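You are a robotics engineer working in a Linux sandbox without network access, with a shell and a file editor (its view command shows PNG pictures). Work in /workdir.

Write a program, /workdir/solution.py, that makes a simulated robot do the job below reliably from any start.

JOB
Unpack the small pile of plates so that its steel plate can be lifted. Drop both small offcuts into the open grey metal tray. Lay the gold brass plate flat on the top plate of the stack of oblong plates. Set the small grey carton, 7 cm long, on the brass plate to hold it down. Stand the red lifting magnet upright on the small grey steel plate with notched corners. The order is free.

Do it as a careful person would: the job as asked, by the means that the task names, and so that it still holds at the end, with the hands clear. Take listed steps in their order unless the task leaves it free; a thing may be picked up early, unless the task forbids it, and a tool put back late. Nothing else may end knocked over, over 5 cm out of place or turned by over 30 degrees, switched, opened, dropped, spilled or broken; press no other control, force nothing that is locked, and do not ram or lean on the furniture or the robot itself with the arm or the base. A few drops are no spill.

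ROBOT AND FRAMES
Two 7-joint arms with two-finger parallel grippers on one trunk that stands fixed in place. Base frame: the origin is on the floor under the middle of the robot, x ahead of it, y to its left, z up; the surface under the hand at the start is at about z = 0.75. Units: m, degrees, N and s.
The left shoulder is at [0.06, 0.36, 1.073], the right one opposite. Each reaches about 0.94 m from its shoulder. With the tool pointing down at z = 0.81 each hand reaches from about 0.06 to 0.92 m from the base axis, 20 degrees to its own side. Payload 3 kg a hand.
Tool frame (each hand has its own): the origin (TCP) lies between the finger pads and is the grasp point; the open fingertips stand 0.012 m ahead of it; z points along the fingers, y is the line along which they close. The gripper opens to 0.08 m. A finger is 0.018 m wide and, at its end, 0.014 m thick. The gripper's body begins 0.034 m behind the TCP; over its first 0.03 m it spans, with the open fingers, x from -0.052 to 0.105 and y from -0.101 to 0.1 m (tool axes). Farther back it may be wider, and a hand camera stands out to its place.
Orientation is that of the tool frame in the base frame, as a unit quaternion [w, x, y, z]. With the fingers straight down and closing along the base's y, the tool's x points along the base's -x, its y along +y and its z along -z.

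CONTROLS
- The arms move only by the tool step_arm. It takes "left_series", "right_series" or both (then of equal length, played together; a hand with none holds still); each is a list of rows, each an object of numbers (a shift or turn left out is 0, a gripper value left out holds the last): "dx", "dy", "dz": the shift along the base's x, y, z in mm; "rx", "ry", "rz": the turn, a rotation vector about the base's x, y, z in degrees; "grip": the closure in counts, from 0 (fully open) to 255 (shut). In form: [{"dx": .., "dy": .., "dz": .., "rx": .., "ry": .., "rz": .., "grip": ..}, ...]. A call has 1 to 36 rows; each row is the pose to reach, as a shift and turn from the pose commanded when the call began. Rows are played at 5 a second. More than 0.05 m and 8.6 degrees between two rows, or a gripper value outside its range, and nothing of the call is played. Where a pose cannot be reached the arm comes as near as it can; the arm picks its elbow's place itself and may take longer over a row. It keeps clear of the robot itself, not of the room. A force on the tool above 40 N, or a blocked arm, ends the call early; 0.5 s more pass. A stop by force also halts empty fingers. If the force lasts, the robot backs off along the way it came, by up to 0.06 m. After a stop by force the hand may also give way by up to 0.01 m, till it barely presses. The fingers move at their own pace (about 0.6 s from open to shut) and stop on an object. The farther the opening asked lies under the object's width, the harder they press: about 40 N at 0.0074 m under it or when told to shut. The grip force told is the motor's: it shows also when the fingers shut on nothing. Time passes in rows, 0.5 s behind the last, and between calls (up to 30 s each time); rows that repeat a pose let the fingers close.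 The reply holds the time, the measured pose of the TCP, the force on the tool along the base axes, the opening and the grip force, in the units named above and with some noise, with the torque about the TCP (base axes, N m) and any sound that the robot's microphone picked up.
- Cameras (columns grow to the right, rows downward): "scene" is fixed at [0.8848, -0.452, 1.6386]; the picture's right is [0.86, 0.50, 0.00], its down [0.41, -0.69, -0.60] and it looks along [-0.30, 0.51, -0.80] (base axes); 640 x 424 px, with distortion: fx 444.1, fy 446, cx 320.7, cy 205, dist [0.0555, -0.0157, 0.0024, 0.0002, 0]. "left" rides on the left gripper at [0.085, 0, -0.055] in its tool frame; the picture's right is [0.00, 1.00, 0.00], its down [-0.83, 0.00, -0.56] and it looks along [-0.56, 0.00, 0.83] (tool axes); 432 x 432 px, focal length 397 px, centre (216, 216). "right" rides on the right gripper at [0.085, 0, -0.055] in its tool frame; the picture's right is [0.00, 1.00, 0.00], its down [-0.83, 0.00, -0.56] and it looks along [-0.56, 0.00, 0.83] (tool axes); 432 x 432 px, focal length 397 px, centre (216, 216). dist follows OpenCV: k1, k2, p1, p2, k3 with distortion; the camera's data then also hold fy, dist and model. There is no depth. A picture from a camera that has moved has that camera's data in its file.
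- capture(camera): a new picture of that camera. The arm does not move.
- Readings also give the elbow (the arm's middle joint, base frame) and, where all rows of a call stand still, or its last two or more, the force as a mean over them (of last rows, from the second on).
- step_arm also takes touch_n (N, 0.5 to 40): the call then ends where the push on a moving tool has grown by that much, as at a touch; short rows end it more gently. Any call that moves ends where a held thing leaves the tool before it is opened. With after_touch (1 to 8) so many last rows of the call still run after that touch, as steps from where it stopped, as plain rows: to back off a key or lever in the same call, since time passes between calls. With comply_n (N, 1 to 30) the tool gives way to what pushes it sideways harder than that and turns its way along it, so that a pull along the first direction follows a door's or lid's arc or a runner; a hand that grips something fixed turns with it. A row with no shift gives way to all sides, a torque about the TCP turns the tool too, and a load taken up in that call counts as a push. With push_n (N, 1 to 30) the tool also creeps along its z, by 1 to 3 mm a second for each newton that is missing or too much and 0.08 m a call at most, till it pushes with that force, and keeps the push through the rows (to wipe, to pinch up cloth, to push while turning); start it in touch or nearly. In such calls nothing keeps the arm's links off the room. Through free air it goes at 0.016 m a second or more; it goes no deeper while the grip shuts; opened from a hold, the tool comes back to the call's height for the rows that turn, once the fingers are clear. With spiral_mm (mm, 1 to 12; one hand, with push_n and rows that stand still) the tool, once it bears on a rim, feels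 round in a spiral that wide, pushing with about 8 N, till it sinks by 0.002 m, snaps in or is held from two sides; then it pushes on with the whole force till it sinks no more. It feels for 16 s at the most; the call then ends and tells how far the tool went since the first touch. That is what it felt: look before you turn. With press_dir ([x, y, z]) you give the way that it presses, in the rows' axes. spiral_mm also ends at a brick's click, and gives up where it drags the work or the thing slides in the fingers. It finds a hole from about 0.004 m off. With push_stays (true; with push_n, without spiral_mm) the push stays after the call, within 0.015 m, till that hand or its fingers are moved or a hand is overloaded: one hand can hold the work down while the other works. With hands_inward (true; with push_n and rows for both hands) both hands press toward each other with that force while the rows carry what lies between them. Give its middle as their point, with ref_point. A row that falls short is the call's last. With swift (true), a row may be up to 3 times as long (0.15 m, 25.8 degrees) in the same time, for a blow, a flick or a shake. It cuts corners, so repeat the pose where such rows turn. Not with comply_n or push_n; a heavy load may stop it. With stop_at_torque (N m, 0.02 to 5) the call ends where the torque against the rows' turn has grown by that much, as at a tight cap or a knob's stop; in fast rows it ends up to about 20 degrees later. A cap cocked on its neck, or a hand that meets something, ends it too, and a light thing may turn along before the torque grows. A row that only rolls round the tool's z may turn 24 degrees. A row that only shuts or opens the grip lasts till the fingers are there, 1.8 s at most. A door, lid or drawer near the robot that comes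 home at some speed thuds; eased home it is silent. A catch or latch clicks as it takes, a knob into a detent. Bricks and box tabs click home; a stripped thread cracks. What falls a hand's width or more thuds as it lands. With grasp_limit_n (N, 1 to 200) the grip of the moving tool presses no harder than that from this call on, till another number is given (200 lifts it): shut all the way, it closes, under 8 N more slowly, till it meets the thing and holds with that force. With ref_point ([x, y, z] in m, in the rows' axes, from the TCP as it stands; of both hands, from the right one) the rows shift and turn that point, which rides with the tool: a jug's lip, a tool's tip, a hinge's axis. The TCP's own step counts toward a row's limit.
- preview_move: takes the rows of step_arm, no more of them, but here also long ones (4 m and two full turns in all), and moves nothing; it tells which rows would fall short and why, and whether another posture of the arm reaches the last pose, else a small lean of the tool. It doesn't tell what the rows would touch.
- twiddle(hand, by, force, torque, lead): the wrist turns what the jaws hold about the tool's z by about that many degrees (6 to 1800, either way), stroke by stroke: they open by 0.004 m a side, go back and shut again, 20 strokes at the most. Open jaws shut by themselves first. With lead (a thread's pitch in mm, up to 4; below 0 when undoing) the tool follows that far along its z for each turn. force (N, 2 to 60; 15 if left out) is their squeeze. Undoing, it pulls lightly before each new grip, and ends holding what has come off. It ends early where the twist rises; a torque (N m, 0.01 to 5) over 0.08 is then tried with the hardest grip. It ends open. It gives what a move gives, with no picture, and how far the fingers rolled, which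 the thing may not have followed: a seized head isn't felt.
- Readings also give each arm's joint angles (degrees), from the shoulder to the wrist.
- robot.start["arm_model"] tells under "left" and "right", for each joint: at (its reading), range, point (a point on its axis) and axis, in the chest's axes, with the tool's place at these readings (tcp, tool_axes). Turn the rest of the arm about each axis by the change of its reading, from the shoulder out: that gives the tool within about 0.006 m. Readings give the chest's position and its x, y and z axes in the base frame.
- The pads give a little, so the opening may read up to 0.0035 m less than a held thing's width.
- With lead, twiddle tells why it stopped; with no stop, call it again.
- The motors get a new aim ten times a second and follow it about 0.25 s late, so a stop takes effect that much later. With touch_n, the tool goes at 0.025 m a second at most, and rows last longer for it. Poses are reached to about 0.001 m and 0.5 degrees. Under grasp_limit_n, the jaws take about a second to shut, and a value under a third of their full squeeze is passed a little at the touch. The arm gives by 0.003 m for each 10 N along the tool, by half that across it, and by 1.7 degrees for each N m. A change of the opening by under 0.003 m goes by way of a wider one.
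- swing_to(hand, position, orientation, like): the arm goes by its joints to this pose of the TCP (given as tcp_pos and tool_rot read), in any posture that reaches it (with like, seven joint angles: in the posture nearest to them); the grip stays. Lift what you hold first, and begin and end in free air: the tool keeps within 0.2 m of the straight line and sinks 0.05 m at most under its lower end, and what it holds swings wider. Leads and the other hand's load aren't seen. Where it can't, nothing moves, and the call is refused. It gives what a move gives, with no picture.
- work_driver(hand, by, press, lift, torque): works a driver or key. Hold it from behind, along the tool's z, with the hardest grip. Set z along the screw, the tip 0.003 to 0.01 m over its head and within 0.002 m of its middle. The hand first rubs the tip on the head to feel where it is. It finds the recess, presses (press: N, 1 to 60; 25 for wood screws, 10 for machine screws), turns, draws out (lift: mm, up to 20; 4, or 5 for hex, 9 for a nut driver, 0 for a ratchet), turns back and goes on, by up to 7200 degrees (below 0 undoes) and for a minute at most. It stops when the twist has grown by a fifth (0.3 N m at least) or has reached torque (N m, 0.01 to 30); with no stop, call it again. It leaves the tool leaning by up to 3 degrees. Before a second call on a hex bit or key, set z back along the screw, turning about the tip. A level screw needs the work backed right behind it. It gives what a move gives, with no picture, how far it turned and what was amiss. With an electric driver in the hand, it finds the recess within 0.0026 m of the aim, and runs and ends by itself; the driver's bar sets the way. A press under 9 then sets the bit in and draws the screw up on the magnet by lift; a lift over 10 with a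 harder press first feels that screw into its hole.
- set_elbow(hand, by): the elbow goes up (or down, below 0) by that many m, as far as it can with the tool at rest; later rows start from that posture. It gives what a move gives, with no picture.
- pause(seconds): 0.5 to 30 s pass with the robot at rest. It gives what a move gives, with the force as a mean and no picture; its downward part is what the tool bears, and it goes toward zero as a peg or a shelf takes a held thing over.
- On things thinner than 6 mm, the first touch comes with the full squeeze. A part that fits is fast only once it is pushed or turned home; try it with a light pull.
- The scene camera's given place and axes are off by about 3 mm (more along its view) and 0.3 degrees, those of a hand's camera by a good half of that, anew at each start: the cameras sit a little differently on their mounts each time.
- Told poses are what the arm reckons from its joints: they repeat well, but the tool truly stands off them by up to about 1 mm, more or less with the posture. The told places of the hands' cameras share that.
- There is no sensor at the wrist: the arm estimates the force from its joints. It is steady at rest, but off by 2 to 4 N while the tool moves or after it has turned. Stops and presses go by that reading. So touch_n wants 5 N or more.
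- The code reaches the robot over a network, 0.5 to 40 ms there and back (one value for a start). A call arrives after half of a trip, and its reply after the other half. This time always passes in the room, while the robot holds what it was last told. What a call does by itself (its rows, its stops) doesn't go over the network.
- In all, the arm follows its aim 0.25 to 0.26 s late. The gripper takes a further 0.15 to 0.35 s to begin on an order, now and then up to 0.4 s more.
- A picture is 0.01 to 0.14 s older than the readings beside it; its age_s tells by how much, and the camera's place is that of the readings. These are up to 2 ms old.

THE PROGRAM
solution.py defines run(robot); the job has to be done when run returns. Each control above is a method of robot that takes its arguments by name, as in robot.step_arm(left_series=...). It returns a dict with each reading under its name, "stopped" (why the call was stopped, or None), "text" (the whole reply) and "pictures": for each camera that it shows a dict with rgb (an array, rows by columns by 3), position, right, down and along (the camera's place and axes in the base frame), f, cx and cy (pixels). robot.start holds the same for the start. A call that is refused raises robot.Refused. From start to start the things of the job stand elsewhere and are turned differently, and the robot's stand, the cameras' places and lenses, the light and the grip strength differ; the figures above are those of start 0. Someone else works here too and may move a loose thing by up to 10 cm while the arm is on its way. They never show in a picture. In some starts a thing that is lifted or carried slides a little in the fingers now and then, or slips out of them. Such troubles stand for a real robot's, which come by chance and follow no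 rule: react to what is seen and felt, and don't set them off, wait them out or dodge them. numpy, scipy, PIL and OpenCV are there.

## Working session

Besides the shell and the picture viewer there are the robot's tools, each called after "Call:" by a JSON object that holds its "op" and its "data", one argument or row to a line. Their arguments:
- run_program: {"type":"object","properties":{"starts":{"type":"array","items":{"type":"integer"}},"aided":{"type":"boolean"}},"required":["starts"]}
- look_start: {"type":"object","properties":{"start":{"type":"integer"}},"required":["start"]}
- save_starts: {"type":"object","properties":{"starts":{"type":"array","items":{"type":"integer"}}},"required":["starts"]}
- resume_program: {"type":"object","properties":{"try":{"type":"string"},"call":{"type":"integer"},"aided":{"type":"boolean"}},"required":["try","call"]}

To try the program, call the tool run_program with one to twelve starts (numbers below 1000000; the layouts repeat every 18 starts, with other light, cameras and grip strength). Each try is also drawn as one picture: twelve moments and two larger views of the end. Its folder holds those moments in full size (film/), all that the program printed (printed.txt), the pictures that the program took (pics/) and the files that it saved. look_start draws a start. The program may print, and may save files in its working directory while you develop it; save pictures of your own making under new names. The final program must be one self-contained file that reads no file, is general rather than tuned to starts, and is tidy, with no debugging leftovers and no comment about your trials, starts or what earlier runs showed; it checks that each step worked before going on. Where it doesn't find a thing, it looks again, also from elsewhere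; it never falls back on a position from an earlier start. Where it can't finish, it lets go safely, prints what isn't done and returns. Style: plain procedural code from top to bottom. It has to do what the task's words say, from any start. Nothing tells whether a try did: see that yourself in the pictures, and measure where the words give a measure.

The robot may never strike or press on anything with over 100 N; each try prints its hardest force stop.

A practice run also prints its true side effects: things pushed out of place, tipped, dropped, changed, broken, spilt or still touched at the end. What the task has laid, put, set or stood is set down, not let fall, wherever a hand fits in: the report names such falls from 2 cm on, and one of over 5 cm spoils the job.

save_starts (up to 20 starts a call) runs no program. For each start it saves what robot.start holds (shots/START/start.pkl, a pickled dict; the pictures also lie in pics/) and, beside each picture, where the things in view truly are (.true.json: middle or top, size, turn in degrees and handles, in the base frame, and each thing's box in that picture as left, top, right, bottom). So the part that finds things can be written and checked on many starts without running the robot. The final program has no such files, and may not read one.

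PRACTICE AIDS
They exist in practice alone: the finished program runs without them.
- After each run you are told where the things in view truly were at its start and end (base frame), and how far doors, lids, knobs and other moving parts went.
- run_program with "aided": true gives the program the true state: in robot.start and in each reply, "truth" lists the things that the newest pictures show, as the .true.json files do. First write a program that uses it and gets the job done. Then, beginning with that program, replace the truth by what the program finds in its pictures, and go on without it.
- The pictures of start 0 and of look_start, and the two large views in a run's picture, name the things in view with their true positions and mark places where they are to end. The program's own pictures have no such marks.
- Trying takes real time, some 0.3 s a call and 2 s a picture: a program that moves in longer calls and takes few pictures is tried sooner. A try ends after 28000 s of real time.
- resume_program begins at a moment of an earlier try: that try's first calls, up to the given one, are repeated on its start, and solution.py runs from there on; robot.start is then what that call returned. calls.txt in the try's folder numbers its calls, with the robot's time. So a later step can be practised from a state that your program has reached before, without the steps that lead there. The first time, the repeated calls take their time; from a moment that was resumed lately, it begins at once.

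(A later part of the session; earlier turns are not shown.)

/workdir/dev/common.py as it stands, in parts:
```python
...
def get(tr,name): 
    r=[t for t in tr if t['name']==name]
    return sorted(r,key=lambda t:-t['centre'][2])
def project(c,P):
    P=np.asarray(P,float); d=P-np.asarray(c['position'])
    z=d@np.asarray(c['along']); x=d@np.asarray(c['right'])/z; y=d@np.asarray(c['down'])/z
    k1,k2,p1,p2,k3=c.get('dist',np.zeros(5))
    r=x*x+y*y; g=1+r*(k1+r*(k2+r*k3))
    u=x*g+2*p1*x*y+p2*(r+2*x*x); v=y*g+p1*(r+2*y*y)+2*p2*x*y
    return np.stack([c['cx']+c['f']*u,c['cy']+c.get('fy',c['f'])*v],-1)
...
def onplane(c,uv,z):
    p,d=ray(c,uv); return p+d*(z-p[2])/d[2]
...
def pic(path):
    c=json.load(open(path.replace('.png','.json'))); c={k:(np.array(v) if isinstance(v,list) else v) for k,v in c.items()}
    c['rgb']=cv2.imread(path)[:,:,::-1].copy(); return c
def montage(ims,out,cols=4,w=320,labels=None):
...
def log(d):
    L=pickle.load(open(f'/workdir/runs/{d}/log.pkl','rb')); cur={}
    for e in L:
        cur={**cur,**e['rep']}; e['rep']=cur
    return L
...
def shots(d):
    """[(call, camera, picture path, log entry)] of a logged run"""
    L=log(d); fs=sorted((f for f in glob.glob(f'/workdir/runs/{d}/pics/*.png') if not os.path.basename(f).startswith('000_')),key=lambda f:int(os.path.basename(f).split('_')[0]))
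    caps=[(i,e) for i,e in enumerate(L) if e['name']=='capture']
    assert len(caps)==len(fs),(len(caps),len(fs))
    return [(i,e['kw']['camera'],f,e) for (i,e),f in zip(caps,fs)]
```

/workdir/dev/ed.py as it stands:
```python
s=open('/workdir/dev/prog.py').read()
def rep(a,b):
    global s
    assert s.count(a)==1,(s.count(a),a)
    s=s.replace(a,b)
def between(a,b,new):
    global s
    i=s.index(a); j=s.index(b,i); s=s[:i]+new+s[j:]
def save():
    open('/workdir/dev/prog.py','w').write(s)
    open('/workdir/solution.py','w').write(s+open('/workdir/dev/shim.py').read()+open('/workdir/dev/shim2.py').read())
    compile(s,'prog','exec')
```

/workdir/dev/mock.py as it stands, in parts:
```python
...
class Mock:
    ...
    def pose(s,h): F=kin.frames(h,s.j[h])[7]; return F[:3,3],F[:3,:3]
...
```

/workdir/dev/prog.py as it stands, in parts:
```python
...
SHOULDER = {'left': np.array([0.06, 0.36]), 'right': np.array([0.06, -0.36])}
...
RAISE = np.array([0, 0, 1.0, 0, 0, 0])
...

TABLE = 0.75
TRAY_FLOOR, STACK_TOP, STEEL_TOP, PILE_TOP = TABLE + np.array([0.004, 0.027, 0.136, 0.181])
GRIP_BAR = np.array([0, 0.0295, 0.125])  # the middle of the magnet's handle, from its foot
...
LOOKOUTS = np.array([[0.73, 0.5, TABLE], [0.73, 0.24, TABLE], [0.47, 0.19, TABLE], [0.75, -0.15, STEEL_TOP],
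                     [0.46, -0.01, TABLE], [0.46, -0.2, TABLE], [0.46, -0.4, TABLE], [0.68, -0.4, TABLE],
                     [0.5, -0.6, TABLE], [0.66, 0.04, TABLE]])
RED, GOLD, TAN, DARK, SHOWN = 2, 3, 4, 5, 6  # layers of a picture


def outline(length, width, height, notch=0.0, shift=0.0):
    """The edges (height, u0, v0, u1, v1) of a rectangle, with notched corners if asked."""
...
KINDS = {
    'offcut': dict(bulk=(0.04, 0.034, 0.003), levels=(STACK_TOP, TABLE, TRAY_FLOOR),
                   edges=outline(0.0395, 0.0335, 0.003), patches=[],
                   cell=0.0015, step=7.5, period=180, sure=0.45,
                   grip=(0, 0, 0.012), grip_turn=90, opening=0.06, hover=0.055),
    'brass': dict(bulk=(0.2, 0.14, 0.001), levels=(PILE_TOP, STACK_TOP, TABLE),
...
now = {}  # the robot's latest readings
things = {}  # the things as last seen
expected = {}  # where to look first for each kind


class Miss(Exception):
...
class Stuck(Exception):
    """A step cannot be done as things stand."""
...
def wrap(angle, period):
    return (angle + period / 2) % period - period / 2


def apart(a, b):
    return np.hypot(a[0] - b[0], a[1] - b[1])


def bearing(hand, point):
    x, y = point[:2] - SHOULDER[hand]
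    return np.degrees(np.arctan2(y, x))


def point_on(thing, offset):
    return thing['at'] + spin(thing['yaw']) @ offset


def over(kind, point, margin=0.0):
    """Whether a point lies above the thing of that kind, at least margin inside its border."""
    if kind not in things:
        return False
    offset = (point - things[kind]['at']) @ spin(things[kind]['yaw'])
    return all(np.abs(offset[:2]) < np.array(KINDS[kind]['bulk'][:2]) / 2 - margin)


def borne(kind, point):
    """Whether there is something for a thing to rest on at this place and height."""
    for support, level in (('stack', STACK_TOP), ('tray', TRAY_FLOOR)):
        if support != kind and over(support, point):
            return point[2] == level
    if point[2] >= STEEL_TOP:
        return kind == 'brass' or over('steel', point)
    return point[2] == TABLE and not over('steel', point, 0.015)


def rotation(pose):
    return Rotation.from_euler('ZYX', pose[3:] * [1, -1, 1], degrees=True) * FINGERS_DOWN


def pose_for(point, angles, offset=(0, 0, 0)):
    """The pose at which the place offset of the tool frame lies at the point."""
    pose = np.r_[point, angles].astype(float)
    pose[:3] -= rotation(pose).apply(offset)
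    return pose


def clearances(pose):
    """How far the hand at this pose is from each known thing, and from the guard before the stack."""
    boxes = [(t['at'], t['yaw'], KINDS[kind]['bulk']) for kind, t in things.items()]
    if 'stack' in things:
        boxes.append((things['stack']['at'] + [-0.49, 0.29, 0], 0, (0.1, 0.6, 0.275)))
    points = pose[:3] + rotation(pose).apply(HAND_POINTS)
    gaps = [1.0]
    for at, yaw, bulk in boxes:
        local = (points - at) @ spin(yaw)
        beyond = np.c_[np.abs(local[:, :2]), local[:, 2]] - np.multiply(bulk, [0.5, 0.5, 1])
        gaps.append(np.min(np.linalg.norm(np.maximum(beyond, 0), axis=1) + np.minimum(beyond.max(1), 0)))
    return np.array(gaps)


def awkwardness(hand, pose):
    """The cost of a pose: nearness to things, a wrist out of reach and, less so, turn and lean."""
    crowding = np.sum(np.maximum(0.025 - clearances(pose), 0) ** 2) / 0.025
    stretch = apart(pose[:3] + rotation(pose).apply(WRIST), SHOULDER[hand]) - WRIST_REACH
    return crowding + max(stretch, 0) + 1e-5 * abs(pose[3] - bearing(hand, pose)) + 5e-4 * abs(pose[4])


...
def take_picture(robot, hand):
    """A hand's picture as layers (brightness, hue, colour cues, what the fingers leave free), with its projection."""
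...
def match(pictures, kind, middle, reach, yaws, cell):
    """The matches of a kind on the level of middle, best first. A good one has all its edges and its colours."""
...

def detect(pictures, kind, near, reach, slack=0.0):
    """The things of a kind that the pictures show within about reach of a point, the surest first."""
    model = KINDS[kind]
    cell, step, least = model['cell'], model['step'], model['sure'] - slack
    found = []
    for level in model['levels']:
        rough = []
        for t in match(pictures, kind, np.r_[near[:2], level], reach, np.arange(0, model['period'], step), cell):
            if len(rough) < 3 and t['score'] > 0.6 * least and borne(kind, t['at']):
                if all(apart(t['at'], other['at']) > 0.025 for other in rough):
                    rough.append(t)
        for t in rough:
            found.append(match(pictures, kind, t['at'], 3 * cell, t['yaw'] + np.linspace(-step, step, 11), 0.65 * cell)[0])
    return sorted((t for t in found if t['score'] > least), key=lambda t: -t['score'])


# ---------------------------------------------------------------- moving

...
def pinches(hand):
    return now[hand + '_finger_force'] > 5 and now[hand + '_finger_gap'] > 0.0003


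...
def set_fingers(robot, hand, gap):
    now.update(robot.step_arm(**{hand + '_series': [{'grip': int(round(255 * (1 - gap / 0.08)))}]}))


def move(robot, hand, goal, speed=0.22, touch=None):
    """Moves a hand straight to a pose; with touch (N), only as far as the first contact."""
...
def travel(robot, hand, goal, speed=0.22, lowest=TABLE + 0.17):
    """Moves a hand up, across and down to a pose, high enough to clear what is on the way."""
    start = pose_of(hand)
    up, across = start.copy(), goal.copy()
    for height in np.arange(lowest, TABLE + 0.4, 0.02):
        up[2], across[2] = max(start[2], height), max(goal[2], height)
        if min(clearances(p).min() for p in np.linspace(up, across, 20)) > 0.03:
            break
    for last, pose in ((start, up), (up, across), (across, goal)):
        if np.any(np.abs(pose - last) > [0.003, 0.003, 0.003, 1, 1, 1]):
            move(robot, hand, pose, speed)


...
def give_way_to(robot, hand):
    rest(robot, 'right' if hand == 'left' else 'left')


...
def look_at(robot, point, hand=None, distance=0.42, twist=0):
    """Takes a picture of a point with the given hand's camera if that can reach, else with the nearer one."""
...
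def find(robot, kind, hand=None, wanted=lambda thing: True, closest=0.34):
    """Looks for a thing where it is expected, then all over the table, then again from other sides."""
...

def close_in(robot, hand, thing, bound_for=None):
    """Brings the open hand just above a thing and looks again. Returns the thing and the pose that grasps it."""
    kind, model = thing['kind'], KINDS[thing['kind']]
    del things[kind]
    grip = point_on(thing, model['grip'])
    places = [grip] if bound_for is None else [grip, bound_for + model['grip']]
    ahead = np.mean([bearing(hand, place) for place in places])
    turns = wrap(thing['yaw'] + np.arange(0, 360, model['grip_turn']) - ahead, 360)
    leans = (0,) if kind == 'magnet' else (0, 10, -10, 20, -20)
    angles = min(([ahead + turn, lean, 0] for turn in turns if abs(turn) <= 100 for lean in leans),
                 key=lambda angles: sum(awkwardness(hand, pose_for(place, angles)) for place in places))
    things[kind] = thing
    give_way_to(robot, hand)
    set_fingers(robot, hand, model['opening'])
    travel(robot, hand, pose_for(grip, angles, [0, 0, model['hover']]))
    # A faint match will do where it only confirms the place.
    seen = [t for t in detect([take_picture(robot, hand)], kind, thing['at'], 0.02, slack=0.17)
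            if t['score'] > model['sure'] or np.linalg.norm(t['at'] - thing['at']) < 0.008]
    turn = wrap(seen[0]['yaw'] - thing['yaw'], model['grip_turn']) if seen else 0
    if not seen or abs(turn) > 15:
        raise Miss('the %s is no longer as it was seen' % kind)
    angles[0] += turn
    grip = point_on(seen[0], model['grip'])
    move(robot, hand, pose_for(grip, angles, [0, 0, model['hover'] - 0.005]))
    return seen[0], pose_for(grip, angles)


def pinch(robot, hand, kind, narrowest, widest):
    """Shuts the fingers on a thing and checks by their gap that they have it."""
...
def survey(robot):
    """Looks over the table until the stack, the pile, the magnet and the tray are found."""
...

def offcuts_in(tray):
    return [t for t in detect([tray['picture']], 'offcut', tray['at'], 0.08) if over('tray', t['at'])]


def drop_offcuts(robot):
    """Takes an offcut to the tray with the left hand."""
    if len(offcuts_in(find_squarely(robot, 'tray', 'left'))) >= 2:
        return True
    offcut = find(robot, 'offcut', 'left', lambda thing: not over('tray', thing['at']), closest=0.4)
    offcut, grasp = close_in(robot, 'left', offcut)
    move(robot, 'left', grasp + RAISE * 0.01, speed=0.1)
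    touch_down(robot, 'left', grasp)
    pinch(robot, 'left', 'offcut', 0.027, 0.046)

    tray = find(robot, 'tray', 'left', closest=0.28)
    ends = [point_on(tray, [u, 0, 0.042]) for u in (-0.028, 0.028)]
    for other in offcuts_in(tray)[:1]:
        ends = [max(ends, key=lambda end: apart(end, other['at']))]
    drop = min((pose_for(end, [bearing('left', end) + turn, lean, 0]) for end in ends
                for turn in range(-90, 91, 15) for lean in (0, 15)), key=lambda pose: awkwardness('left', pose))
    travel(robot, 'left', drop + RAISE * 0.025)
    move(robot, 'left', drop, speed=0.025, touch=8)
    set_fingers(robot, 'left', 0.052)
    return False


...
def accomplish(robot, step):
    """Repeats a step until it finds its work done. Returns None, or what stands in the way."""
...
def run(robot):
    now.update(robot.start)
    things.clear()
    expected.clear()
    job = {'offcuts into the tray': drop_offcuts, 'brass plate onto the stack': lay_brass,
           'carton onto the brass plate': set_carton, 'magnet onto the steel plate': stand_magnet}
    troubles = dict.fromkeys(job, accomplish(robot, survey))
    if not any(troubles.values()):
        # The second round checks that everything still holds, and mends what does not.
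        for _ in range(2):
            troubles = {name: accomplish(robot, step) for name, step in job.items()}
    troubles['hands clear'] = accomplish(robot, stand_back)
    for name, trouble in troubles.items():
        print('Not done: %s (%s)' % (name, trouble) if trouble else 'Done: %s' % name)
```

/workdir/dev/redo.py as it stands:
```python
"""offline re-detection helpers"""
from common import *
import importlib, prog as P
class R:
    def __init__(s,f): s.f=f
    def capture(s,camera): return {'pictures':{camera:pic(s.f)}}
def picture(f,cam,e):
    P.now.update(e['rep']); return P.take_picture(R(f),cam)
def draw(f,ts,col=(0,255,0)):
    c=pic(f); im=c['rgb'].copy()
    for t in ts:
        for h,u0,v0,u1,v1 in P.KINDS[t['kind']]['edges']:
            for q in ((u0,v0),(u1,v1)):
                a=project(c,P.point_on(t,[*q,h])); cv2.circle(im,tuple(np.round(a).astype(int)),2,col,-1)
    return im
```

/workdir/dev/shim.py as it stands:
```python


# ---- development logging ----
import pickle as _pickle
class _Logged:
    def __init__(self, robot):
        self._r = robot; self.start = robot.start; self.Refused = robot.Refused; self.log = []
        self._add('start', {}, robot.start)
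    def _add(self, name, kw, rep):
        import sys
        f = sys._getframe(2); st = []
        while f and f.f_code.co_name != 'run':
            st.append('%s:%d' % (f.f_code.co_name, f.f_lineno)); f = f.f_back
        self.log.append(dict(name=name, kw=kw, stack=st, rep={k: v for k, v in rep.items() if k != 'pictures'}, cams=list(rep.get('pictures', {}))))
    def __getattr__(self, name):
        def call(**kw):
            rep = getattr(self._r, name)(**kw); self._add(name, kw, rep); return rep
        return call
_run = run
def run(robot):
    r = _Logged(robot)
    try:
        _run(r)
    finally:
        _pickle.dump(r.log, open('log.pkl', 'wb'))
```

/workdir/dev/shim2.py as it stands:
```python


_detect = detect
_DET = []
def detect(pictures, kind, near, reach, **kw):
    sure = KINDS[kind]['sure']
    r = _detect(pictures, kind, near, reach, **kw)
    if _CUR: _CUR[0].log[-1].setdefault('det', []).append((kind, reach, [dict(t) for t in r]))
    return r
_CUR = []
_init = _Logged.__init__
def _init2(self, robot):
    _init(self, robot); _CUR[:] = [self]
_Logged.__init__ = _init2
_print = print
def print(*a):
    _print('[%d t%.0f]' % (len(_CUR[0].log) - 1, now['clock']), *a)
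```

View /tmp/a.png

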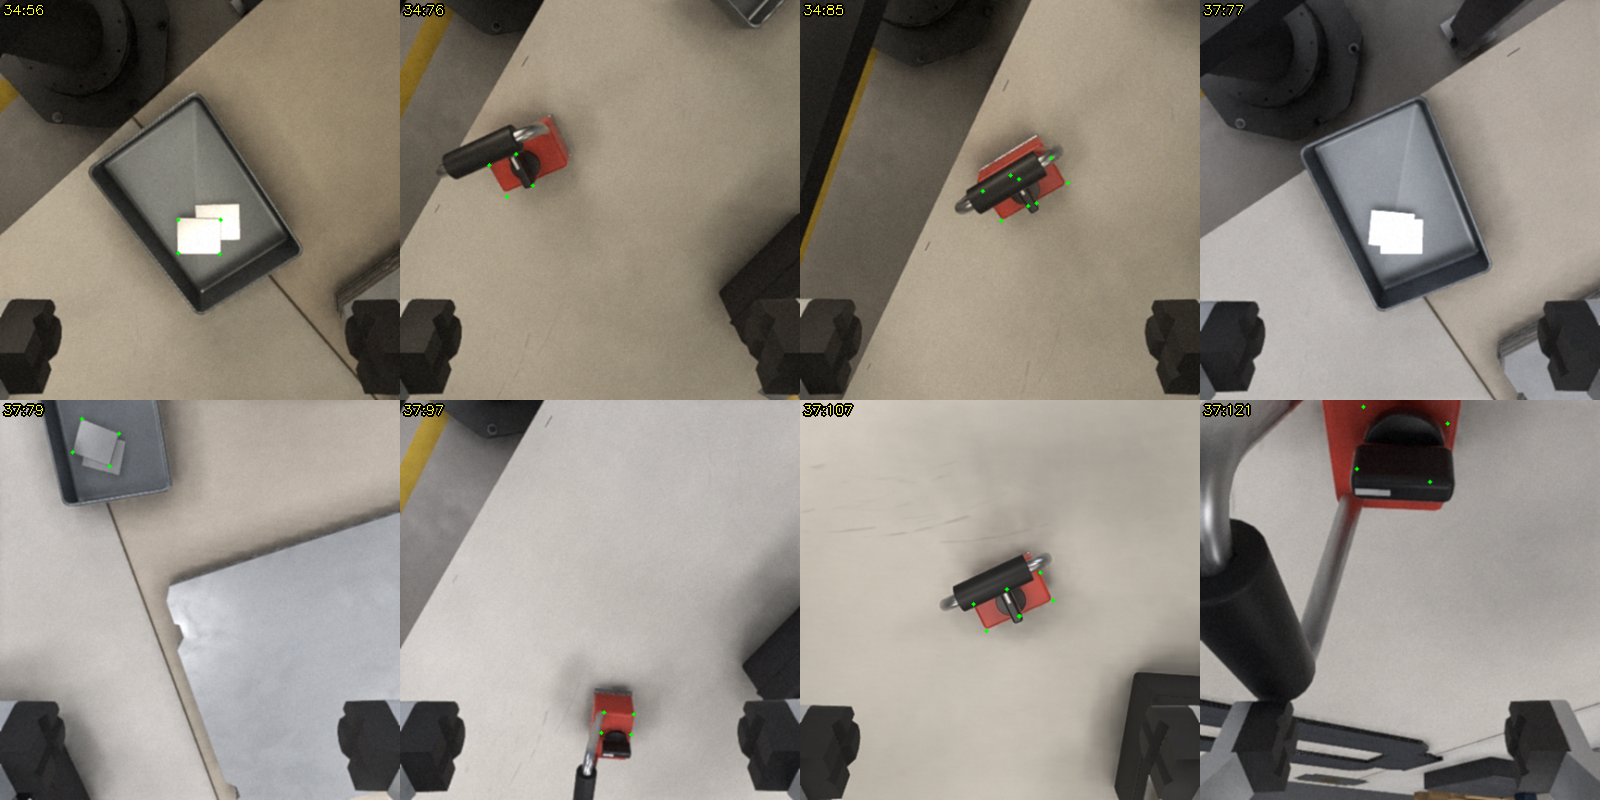

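```bash
cd /workdir/dev; cat > fp.py <<'E'
"""fp.py kind slack runprefix... : true/false scores over all far pictures"""
from redo import *
import sys
from multiprocessing import Pool
cv2.setNumThreads(1)
names={'offcut':'offcut','tray':'scrap tray','brass':'brass','stack':'oblong','magnet':'lifting magnet','steel':'steel cover','carton':'small carton'}
kind,slack=sys.argv[1],float(sys.argv[2]); base=[k for k in names if k in kind][0]
def world(rep,W):
    for k,z in (('stack',.75),('tray',.75),('steel',.886),('magnet',None),('brass',None)):
        T=[t for t in things(rep) if t['name'].startswith(names[k]) and 'switch' not in t['name']]
        if T:
            t=T[0]; W[k]=dict(kind=k,at=np.r_[t['centre'][:2],z or round(t['centre'][2]-t['size'][2]/2,3)],yaw=t['yaw'])
def job(run):
    W={}; out=[]
    for e in log(run)[:1]: world(e['rep'],W)
    seen=set()
    for i,cam,f,e in shots(run):
        world(e['rep'],W); c=pic(f)
        if any(r==.02 for _,r,_ in e.get('det',[])) : continue
        key=(cam,*np.round(c['position']/.02),tuple(np.round(W['brass']['at'],1)),len([1 for t in things(e['rep']) if names[base] in t['name'] and t['centre'][2]<.77]),str([np.round(t['centre'],2) for t in things(e['rep']) if names[base] in t['name']]))
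        if key in seen: continue
        seen.add(key)
        P.things.clear(); P.things.update(W)
        pc=picture(f,cam,e); near=onplane(c,(216,216),.77)
        T=[t for t in things(e['rep']) if t['name'].endswith(names[base]) or (base!='magnet' and names[base] in t['name'])]
        for n,t in enumerate(P.detect([pc],kind,near,.2,slack=slack)):
            d=min([np.hypot(*(np.array(q['centre'][:2])-t['at'][:2])) for q in T]+[9])
            out.append((round(float(t['score']),2),round(float(d),3),run,i,f,t,n))
    return out
if __name__=='__main__':
    runs=[r for r in sorted(os.listdir('../runs')) if any(r.startswith(a) for a in sys.argv[3:])]
    with Pool(2) as p: R=sum(p.map(job,runs,1),[])
    pickle.dump(R,open('/tmp/fp_%s.pkl'%base,'wb'))
    F=sorted((r for r in R if r[1]>.012),key=lambda r:-r[0]); T=sorted(r[0] for r in R if r[1]<=.012)
    print('true',len(T),np.percentile(T,[0,5,10,25,50]) if T else '','n>sure',sum(t>P.KINDS[kind]['sure'] for t in T)); print('false',len(F),[r[0] for r in F[:24]])
    ims=[]
    for r in F[:24]:
        im=draw(r[4],[r[5]]); u,v=project(pic(r[4]),r[5]['at']+[0,0,P.KINDS[r[5]['kind']]['edges'][0][0]]).astype(int); im=cv2.copyMakeBorder(im,200,200,200,200,0); ims.append(im[v+130:v+270,u+130:u+270])
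    if ims: montage(ims,'/tmp/a.png',8,160,['%.2f %s:%d'%(r[0],r[2][9:],r[3]) for r in F[:24]])
E
time python3 fp.py offcut 0.12 009
```

```text
true 154 [0.34  0.423 0.51  0.63  0.78 ] n>sure 141
false 317 [0.71, 0.68, 0.64, 0.56, 0.55, 0.55, 0.54, 0.54, 0.53, 0.53, 0.53, 0.52, 0.52, 0.52, 0.51, 0.5, 0.5, 0.5, 0.5, 0.49, 0.49, 0.49, 0.48, 0.48]
real	1m46.349s
user	3m19.503s
sys	0m1.202s
```

View /tmp/a.png

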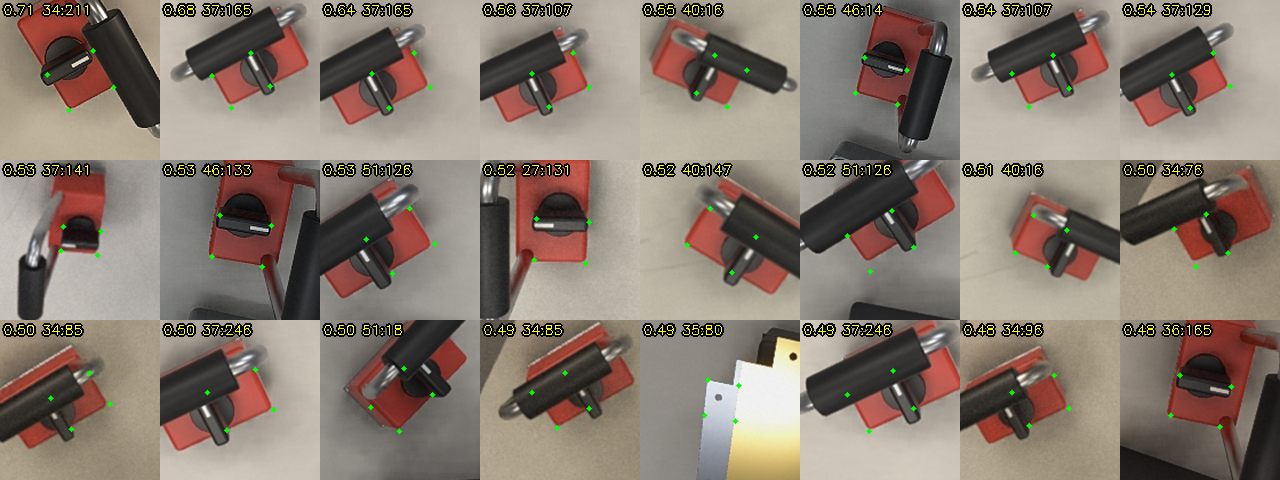

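```bash
cd /workdir/dev; python3 - <<'E'
from ed import *
rep("edges=outline(0.0395, 0.0335, 0.003), patches=[],","edges=outline(0.0395, 0.0335, 0.003),\n                   patches=[(layer, -0.5, 0.003, -0.016, -0.013, 0.016, 0.013) for layer in (RED, GOLD)],")
rep('''def rotation(pose):''','''def hidden(kind, point, eye):
    """Whether the pile or the magnet stands between the camera and this place."""
    ray = np.linspace(point, eye, 40)
    return any(over(other, p) for other in {'steel', 'brass', 'magnet'} & things.keys() - {kind} for p in ray
               if point[2] + 0.05 < p[2] < things[other]['at'][2] + KINDS[other]['bulk'][2] + 0.005)


def rotation(pose):''')
rep('''                if all(apart(t['at'], other['at']) > 0.025 for other in rough):
''','''                if all(apart(t['at'], other['at']) > 0.025 for other in rough) and not hidden(kind, t['at'], pictures[0]['eye']):
''')
save()
E
time python3 fp.py offcut 0.12 009
```

```text
true 154 [0.34  0.423 0.51  0.63  0.78 ] n>sure 141
false 168 [0.44, 0.43, 0.43, 0.43, 0.43, 0.43, 0.42, 0.42, 0.41, 0.41, 0.41, 0.41, 0.4, 0.4, 0.4, 0.4, 0.4, 0.4, 0.39, 0.39, 0.39, 0.39, 0.39, 0.39]
real	1m59.184s
user	3m42.902s
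sys	0m1.479s
```

View /tmp/a.png

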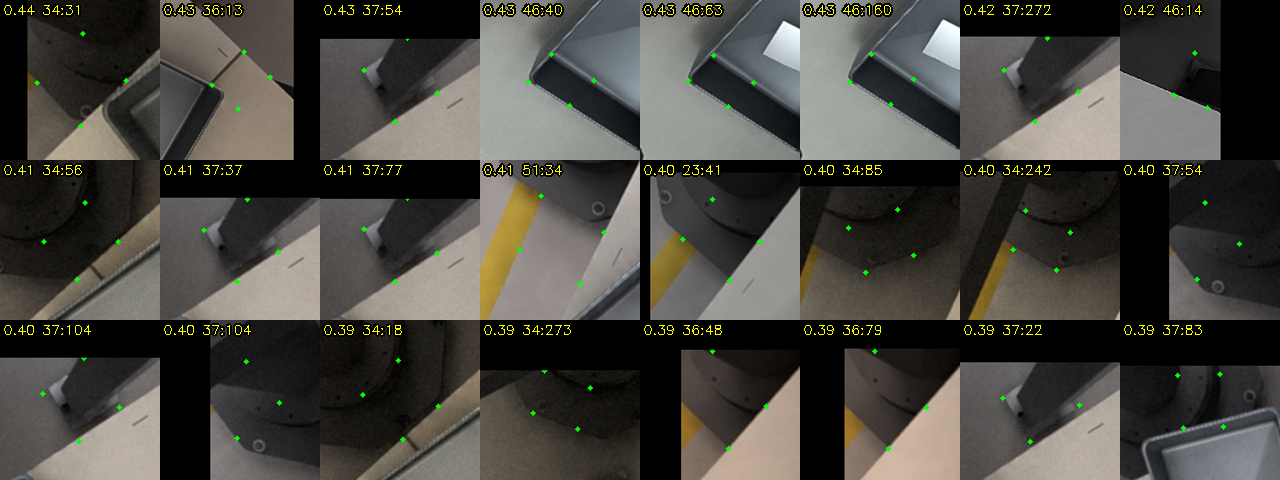

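```bash
cd /workdir/dev; python3 - <<'E'
from ed import *
rep("patches=[(layer, -0.5, 0.003, -0.016, -0.013, 0.016, 0.013) for layer in (RED, GOLD)],",
    "patches=[(layer, weight, 0.003, -0.014, -0.011, 0.014, 0.011) for layer, weight in PLAIN_GREY],")
rep('''# layers of a picture
''','''# layers of a picture
PLAIN_GREY = ((RED, -0.5), (GOLD, -0.5), (DARK, -0.12), (0, -0.3), (1, -0.3))
''')
rep("    return point[2] == TABLE and not over('steel', point, 0.015)","    return point[2] == TABLE and point[0] > TABLE_EDGE and not over('steel', point, 0.015)")
rep("TABLE = 0.75\n","TABLE, TABLE_EDGE = 0.75, 0.3\n")
save()
E
cp /tmp/fp_offcut.pkl /tmp/fp0.pkl; time python3 fp.py offcut 0.17 009
```

```text
true 154 [0.29  0.39  0.433 0.59  0.74 ] n>sure 137
false 35 [0.4, 0.33, 0.32, 0.32, 0.32, 0.31, 0.31, 0.31, 0.31, 0.31, 0.31, 0.31, 0.3, 0.3, 0.3, 0.3, 0.29, 0.29, 0.29, 0.29, 0.29, 0.29, 0.29, 0.29]
real	2m16.021s
user	4m18.802s
sys	0m1.631s
```

View /tmp/a.png

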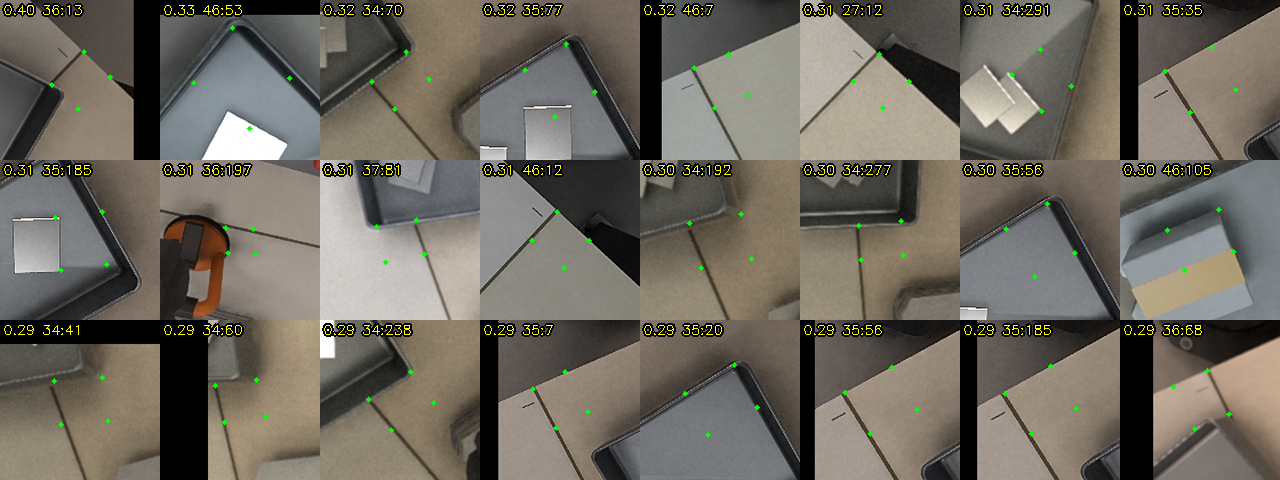

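```bash
cd /workdir/dev; cat > d7.py <<'E'
from redo import *
import sys,collections
from multiprocessing import Pool
cv2.setNumThreads(1)
def job(run):
    out=[]
    for i,cam,f,e in shots(run):
        tr=[ts[0] for k,_,ts in e.get('det',[]) if k=='tray' and ts]
        if not tr: continue
        P.things.clear(); P.things['tray']=tr[0]
        T=[t for t in things(e['rep']) if 'offcut' in t['name'] and P.over('tray',np.array(t['centre'])) and t['centre'][2]<.78]
        if not T: continue
        pc=picture(f,cam,e)
        M=[t for t in P.match([pc],'offcut',np.r_[tr[0]['at'][:2],P.TRAY_FLOOR],.08,np.arange(0,180,3.75),.001) if P.over('tray',t['at'],.02)]
        row=[round(float(M[0]['score']),2)]+[round(float(next(t['score'] for t in M if P.apart(t['at'],M[0]['at'])>d)),2) for d in (.009,.012,.016)]
        out.append((len(T),round(float(P.apart(T[0]['centre'],T[-1]['centre'])),3),row,run[9:],i,P.pinches(cam)))
    return out
if __name__=='__main__':
    with Pool(2) as p: R=sum(p.map(job,[r for r in sorted(os.listdir('../runs')) if r[:3] in ('007','008','009')],1),[])
    one=[r for r in R if r[0]==1]
    print(len(one),'first min',sorted(r[2][0] for r in one)[:6]); 
    for k in (1,2,3): print(sorted((r[2][k] for r in one),reverse=True)[:10])
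    print('overlap',[(r[1],r[2]) for r in R if r[0]==2 and r[1]<.036])
    print('apart',sorted(r[2][3] for r in R if r[0]==2 and r[1]>=.036)[:10])
E
time python3 d7.py
```

```text
51 first min [0.61, 0.64, 0.65, 0.68, 0.7, 0.7]
[0.36, 0.33, 0.32, 0.32, 0.32, 0.31, 0.31, 0.31, 0.3, 0.29]
[0.36, 0.33, 0.32, 0.32, 0.32, 0.31, 0.31, 0.31, 0.3, 0.29]
[0.36, 0.33, 0.32, 0.32, 0.32, 0.31, 0.31, 0.31, 0.3, 0.29]
overlap [(0.033, [0.64, 0.61, 0.61, 0.61]), (0.033, [0.64, 0.61, 0.61, 0.61]), (0.021, [0.74, 0.5, 0.5, 0.5]), (0.021, [0.67, 0.5, 0.5, 0.5]), (0.021, [0.65, 0.49, 0.49, 0.49]), (0.021, [0.69, 0.49, 0.49, 0.49]), (0.021, [0.73, 0.49, 0.49, 0.49]), (0.021, [0.74, 0.5, 0.5, 0.5]), (0.021, [0.71, 0.49, 0.49, 0.49]), (0.021, [0.64, 0.5, 0.5, 0.5]), (0.021, [0.73, 0.48, 0.48, 0.48]), (0.012, [0.41, 0.4, 0.39, 0.22]), (0.012, [0.4, 0.38, 0.38, 0.23]), (0.012, [0.41, 0.38, 0.38, 0.25]), (0.012, [0.39, 0.38, 0.38, 0.25]), (0.012, [0.41, 0.39, 0.39, 0.23]), (0.012, [0.4, 0.39, 0.39, 0.25]), (0.012, [0.42, 0.39, 0.39, 0.37]), (0.012, [0.39, 0.38, 0.36, 0.24])]
apart [0.58, 0.61, 0.63, 0.63, 0.65, 0.68, 0.69, 0.69, 0.7, 0.7]
real	0m14.513s
user	0m26.880s
sys	0m0.368s
```

```bash
cd /workdir/dev; python3 - <<'E'
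from ed import *
rep("cell=0.0015, step=7.5, period=180, sure=0.45","cell=0.0015, step=7.5, period=180, sure=0.42")
between("def detect(","# ---------------------------------------------------------------- moving",'''def distinct(matches, spacing):
    """The matches that have no better one within that distance, best first."""
    kept = []
    for thing in sorted(matches, key=lambda t: -t['score']):
        if all(apart(thing['at'], other['at']) > spacing for other in kept):
            kept.append(thing)
    return kept


def detect(pictures, kind, near, reach, slack=0.0):
    """The things of a kind that the pictures show within about reach of a point, the surest first."""
    model = KINDS[kind]
    cell, step, least = model['cell'], model['step'], model['sure'] - slack
    found = []
    for level in model['levels']:
        rough = [t for t in match(pictures, kind, np.r_[near[:2], level], reach, np.arange(0, model['period'], step), cell)
                 if t['score'] > 0.6 * least and borne(kind, t['at']) and not hidden(kind, t['at'], pictures[-1]['eye'])]
        for t in distinct(rough, 6 * cell)[:3]:
            found.append(match(pictures, kind, t['at'], 3 * cell, t['yaw'] + np.linspace(-step, step, 11), 0.65 * cell)[0])
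    return distinct((t for t in found if t['score'] > least), 6 * cell)


''')
rep('''    offcut = find(robot, 'offcut', 'left', lambda thing: not over('tray', thing['at']), closest=0.4)
''','''    try:
        offcut = find(robot, 'offcut', 'left', lambda thing: not over('tray', thing['at']), closest=0.4)
    except Stuck:
        # With none left outside, two faint outlines in the tray are two offcuts that overlap.
        if len(offcuts_in(things['tray'], slack=0.08)) >= 2:
            return True
        raise
''')
rep("    move(robot, 'left', grasp + RAISE * 0.01, speed=0.1)\n","    move(robot, 'left', grasp + RAISE * 0.01, speed=0.025, touch=8)\n")
rep('''expected = {}  # where to look first for each kind
''','''expected = {}  # where to look first for each kind
tried = []  # the grasps begun so far
''')
rep("    expected.clear()\n","    expected.clear()\n    tried.clear()\n")
between("def close_in(","    # A faint match",'''def handiest_grasp(hand, thing, bound_for):
    """The pose at which the hand best takes a thing, and can also set it down if it is bound for a place."""
    model = KINDS[thing['kind']]
    grip = point_on(thing, model['grip'])
    places = [grip] if bound_for is None else [grip, bound_for + model['grip']]
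    ahead = np.mean([bearing(hand, place) for place in places])
    turns = wrap(thing['yaw'] + np.arange(0, 360, model['grip_turn']) - ahead, 360)
    leans = (0,) if thing['kind'] == 'magnet' else (0, 10, -10, 20, -20)
    poses = [pose_for(grip, [ahead + turn, lean, 0]) for turn in turns if abs(turn) <= 100 for lean in leans]
    return min(poses, key=lambda pose: sum(awkwardness(hand, pose_for(place, pose[3:])) for place in places)
               + 0.006 * sum(alike(pose, other, 0.008, 8) for other in tried))


def close_in(robot, hand, thing, bound_for=None):
    """Brings the open hand just above a thing and looks again. Returns the thing and the pose that grasps it."""
    kind, model = thing['kind'], KINDS[thing['kind']]
    del things[kind]
    grasp = handiest_grasp(hand, thing, bound_for)
    angles = list(grasp[3:])
    above = pose_for(grasp[:3], angles, [0, 0, model['hover']])
    room = clearances(above).min()
    things[kind] = thing
    if room < 0.003:
        raise Stuck('the hand has no room above the %s' % kind)
    tried.append(grasp)
    give_way_to(robot, hand)
    set_fingers(robot, hand, model['opening'])
    travel(robot, hand, above)
''')
rep('''def clearances(pose):''','''def alike(pose, other, shift, turn):
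    return all(np.abs(pose - other) <= [shift] * 3 + [turn] * 3)


def clearances(pose):''')
rep("        if np.any(np.abs(pose - last) > [0.003, 0.003, 0.003, 1, 1, 1]):","        if not alike(pose, last, 0.003, 1):")
save()
E
cat > d8.py <<'E'
from redo import *
for run in ('009_start34','009_start37','009_start31'):
    out=[]
    for i,cam,f,e in shots(run):
        tr=[ts[0] for k,_,ts in e.get('det',[]) if k=='tray' and ts]
        if not tr: continue
        P.things.clear(); P.things['tray']=dict(tr[0],picture=picture(f,cam,e))
        out.append((i,len(P.offcuts_in(P.things['tray'])),len(P.offcuts_in(P.things['tray'],.08))))
    print(run,out)
E
python3 d8.py; sed -i 's/^    things\[kind\] = thing$/&/' prog.py; cat > d9.py <<'E'
import mock, prog as P, numpy as np
orig=P.handiest_grasp; R=[]
def hg(hand,thing,b):
    g=orig(hand,thing,b); R.append((round(P.clearances(P.pose_for(g[:3],g[3:],[0,0,P.KINDS[thing['kind']]['hover']])).min(),3),round(np.sort(P.clearances(g))[0],3),thing['kind'],g.round(2).tolist())); return g
P.handiest_grasp=hg
for n in range(18): r=mock.job((n,None)); print(r[5],end='')
print(); [print(r) for r in sorted(R)[:5]]
E
python3 d9.py
```

```text
[][][][][][][][][][][][][][][][][][]
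(np.float64(0.053), np.float64(-0.002), 'offcut', [0.84, 0.31, 0.79, 7.0, 10.0, 0.0])
(np.float64(0.053), np.float64(-0.002), 'offcut', [0.85, 0.2, 0.79, 10.0, 10.0, 0.0])
(np.float64(0.053), np.float64(-0.002), 'offcut', [0.85, 0.25, 0.79, 33.0, 10.0, 0.0])
(np.float64(0.055), np.float64(0.0), 'offcut', [0.57, 0.32, 0.79, -38.0, 0.0, 0.0])
(np.float64(0.055), np.float64(0.0), 'offcut', [0.57, 0.34, 0.79, -23.0, 0.0, 0.0])Traceback (most recent call last):
  File "/workdir/dev/d8.py", line 8, in <module>
    out.append((i,len(P.offcuts_in(P.things['tray'])),len(P.offcuts_in(P.things['tray'],.08))))
                                                          ~~~~~~~~~~~~^^^^^^^^^^^^^^^^^^^^^^
TypeError: offcuts_in() takes 1 positional argument but 2 were given
```

```bash
cd /workdir/dev; python3 - <<'E'
from ed import *
rep('''def offcuts_in(tray):
    return [t for t in detect([tray['picture']], 'offcut', tray['at'], 0.08) if''','''def offcuts_in(tray, slack=0.0):
    return [t for t in detect([tray['picture']], 'offcut', tray['at'], 0.08, slack) if''')
save()
E
python3 d8.py
cat > exp1.py <<'E'


def run(robot):
    """practice: let go of the carton on the way, and look at how it lies"""
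    now.update(robot.start); survey(robot)
    T=robot.start['truth']; T=T['things'] if isinstance(T,dict) else T
    tx=[t for t in T if 'tray' in t['name']][0]['centre'][0]
    y={.455:.115,.483:.24,.418:.235,.412:.18,.54:.27}[round(tx,3)]
    accomplish(robot, lay_brass)
    carton=find(robot,'carton')
    corners = [point_on(things['stack'], [u, v, STACK_TOP - TABLE]) for u in (-0.215, 0.215) for v in (-0.115, 0.115)]
    hand, goal = 'right', min(corners, key=lambda corner: apart(corner, SHOULDER['right']))
    carton, grasp = close_in(robot, hand, carton, goal)
    move(robot, hand, grasp, speed=0.025, touch=8); pinch(robot, hand, 'carton', 0.053, 0.066)
    move(robot, hand, grasp+RAISE*.04)
    way=(goal-carton['at'])*[1,1,0]; way*=y/way[1]
    move(robot, hand, grasp+RAISE*.04+np.r_[way,0,0,0]); set_fingers(robot,hand,.08)
    p=np.r_[(carton['at']+way)[:2],TABLE]
    for h,d,tw in (('right',.34,0),('right',.44,35),('left',.34,0),('left',.44,-35)): look_at(robot,p,h,d,tw)
    for k in (1,2,4,9): look_at(robot,LOOKOUTS[k])
    T=now['truth']; T=T['things'] if isinstance(T,dict) else T
    for c in [t for t in T if 'small carton' in t['name']]:
        print(c)
        for yaw in (-90,0):
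            pose=np.r_[c['centre'][:2],2*c['centre'][2]-.75+.04,yaw,0,0]
            if clearances(pose).min()>.01: travel(robot,'left',pose); take_picture(robot,'left')
E
cat prog.py exp1.py shim.py shim2.py > ../solution.py
```

```text
009_start34 [(7, 0, 0), (18, 0, 0), (31, 0, 0), (39, 1, 1), (56, 2, 2), (83, 2, 2), (94, 2, 2), (103, 2, 2), (112, 2, 2), (121, 2, 2), (130, 2, 2), (141, 2, 2), (238, 2, 2)]
009_start37 [(8, 0, 0), (22, 0, 0), (37, 0, 0), (54, 1, 1), (77, 0, 2), (104, 0, 2), (115, 0, 2), (126, 0, 2), (137, 0, 2), (150, 0, 2), (162, 0, 2), (272, 0, 1)]
009_start31 [(13, 0, 0), (20, 0, 0), (37, 0, 0), (50, 0, 0), (58, 1, 1), (77, 1, 1), (85, 2, 2), (176, 2, 2)]
```

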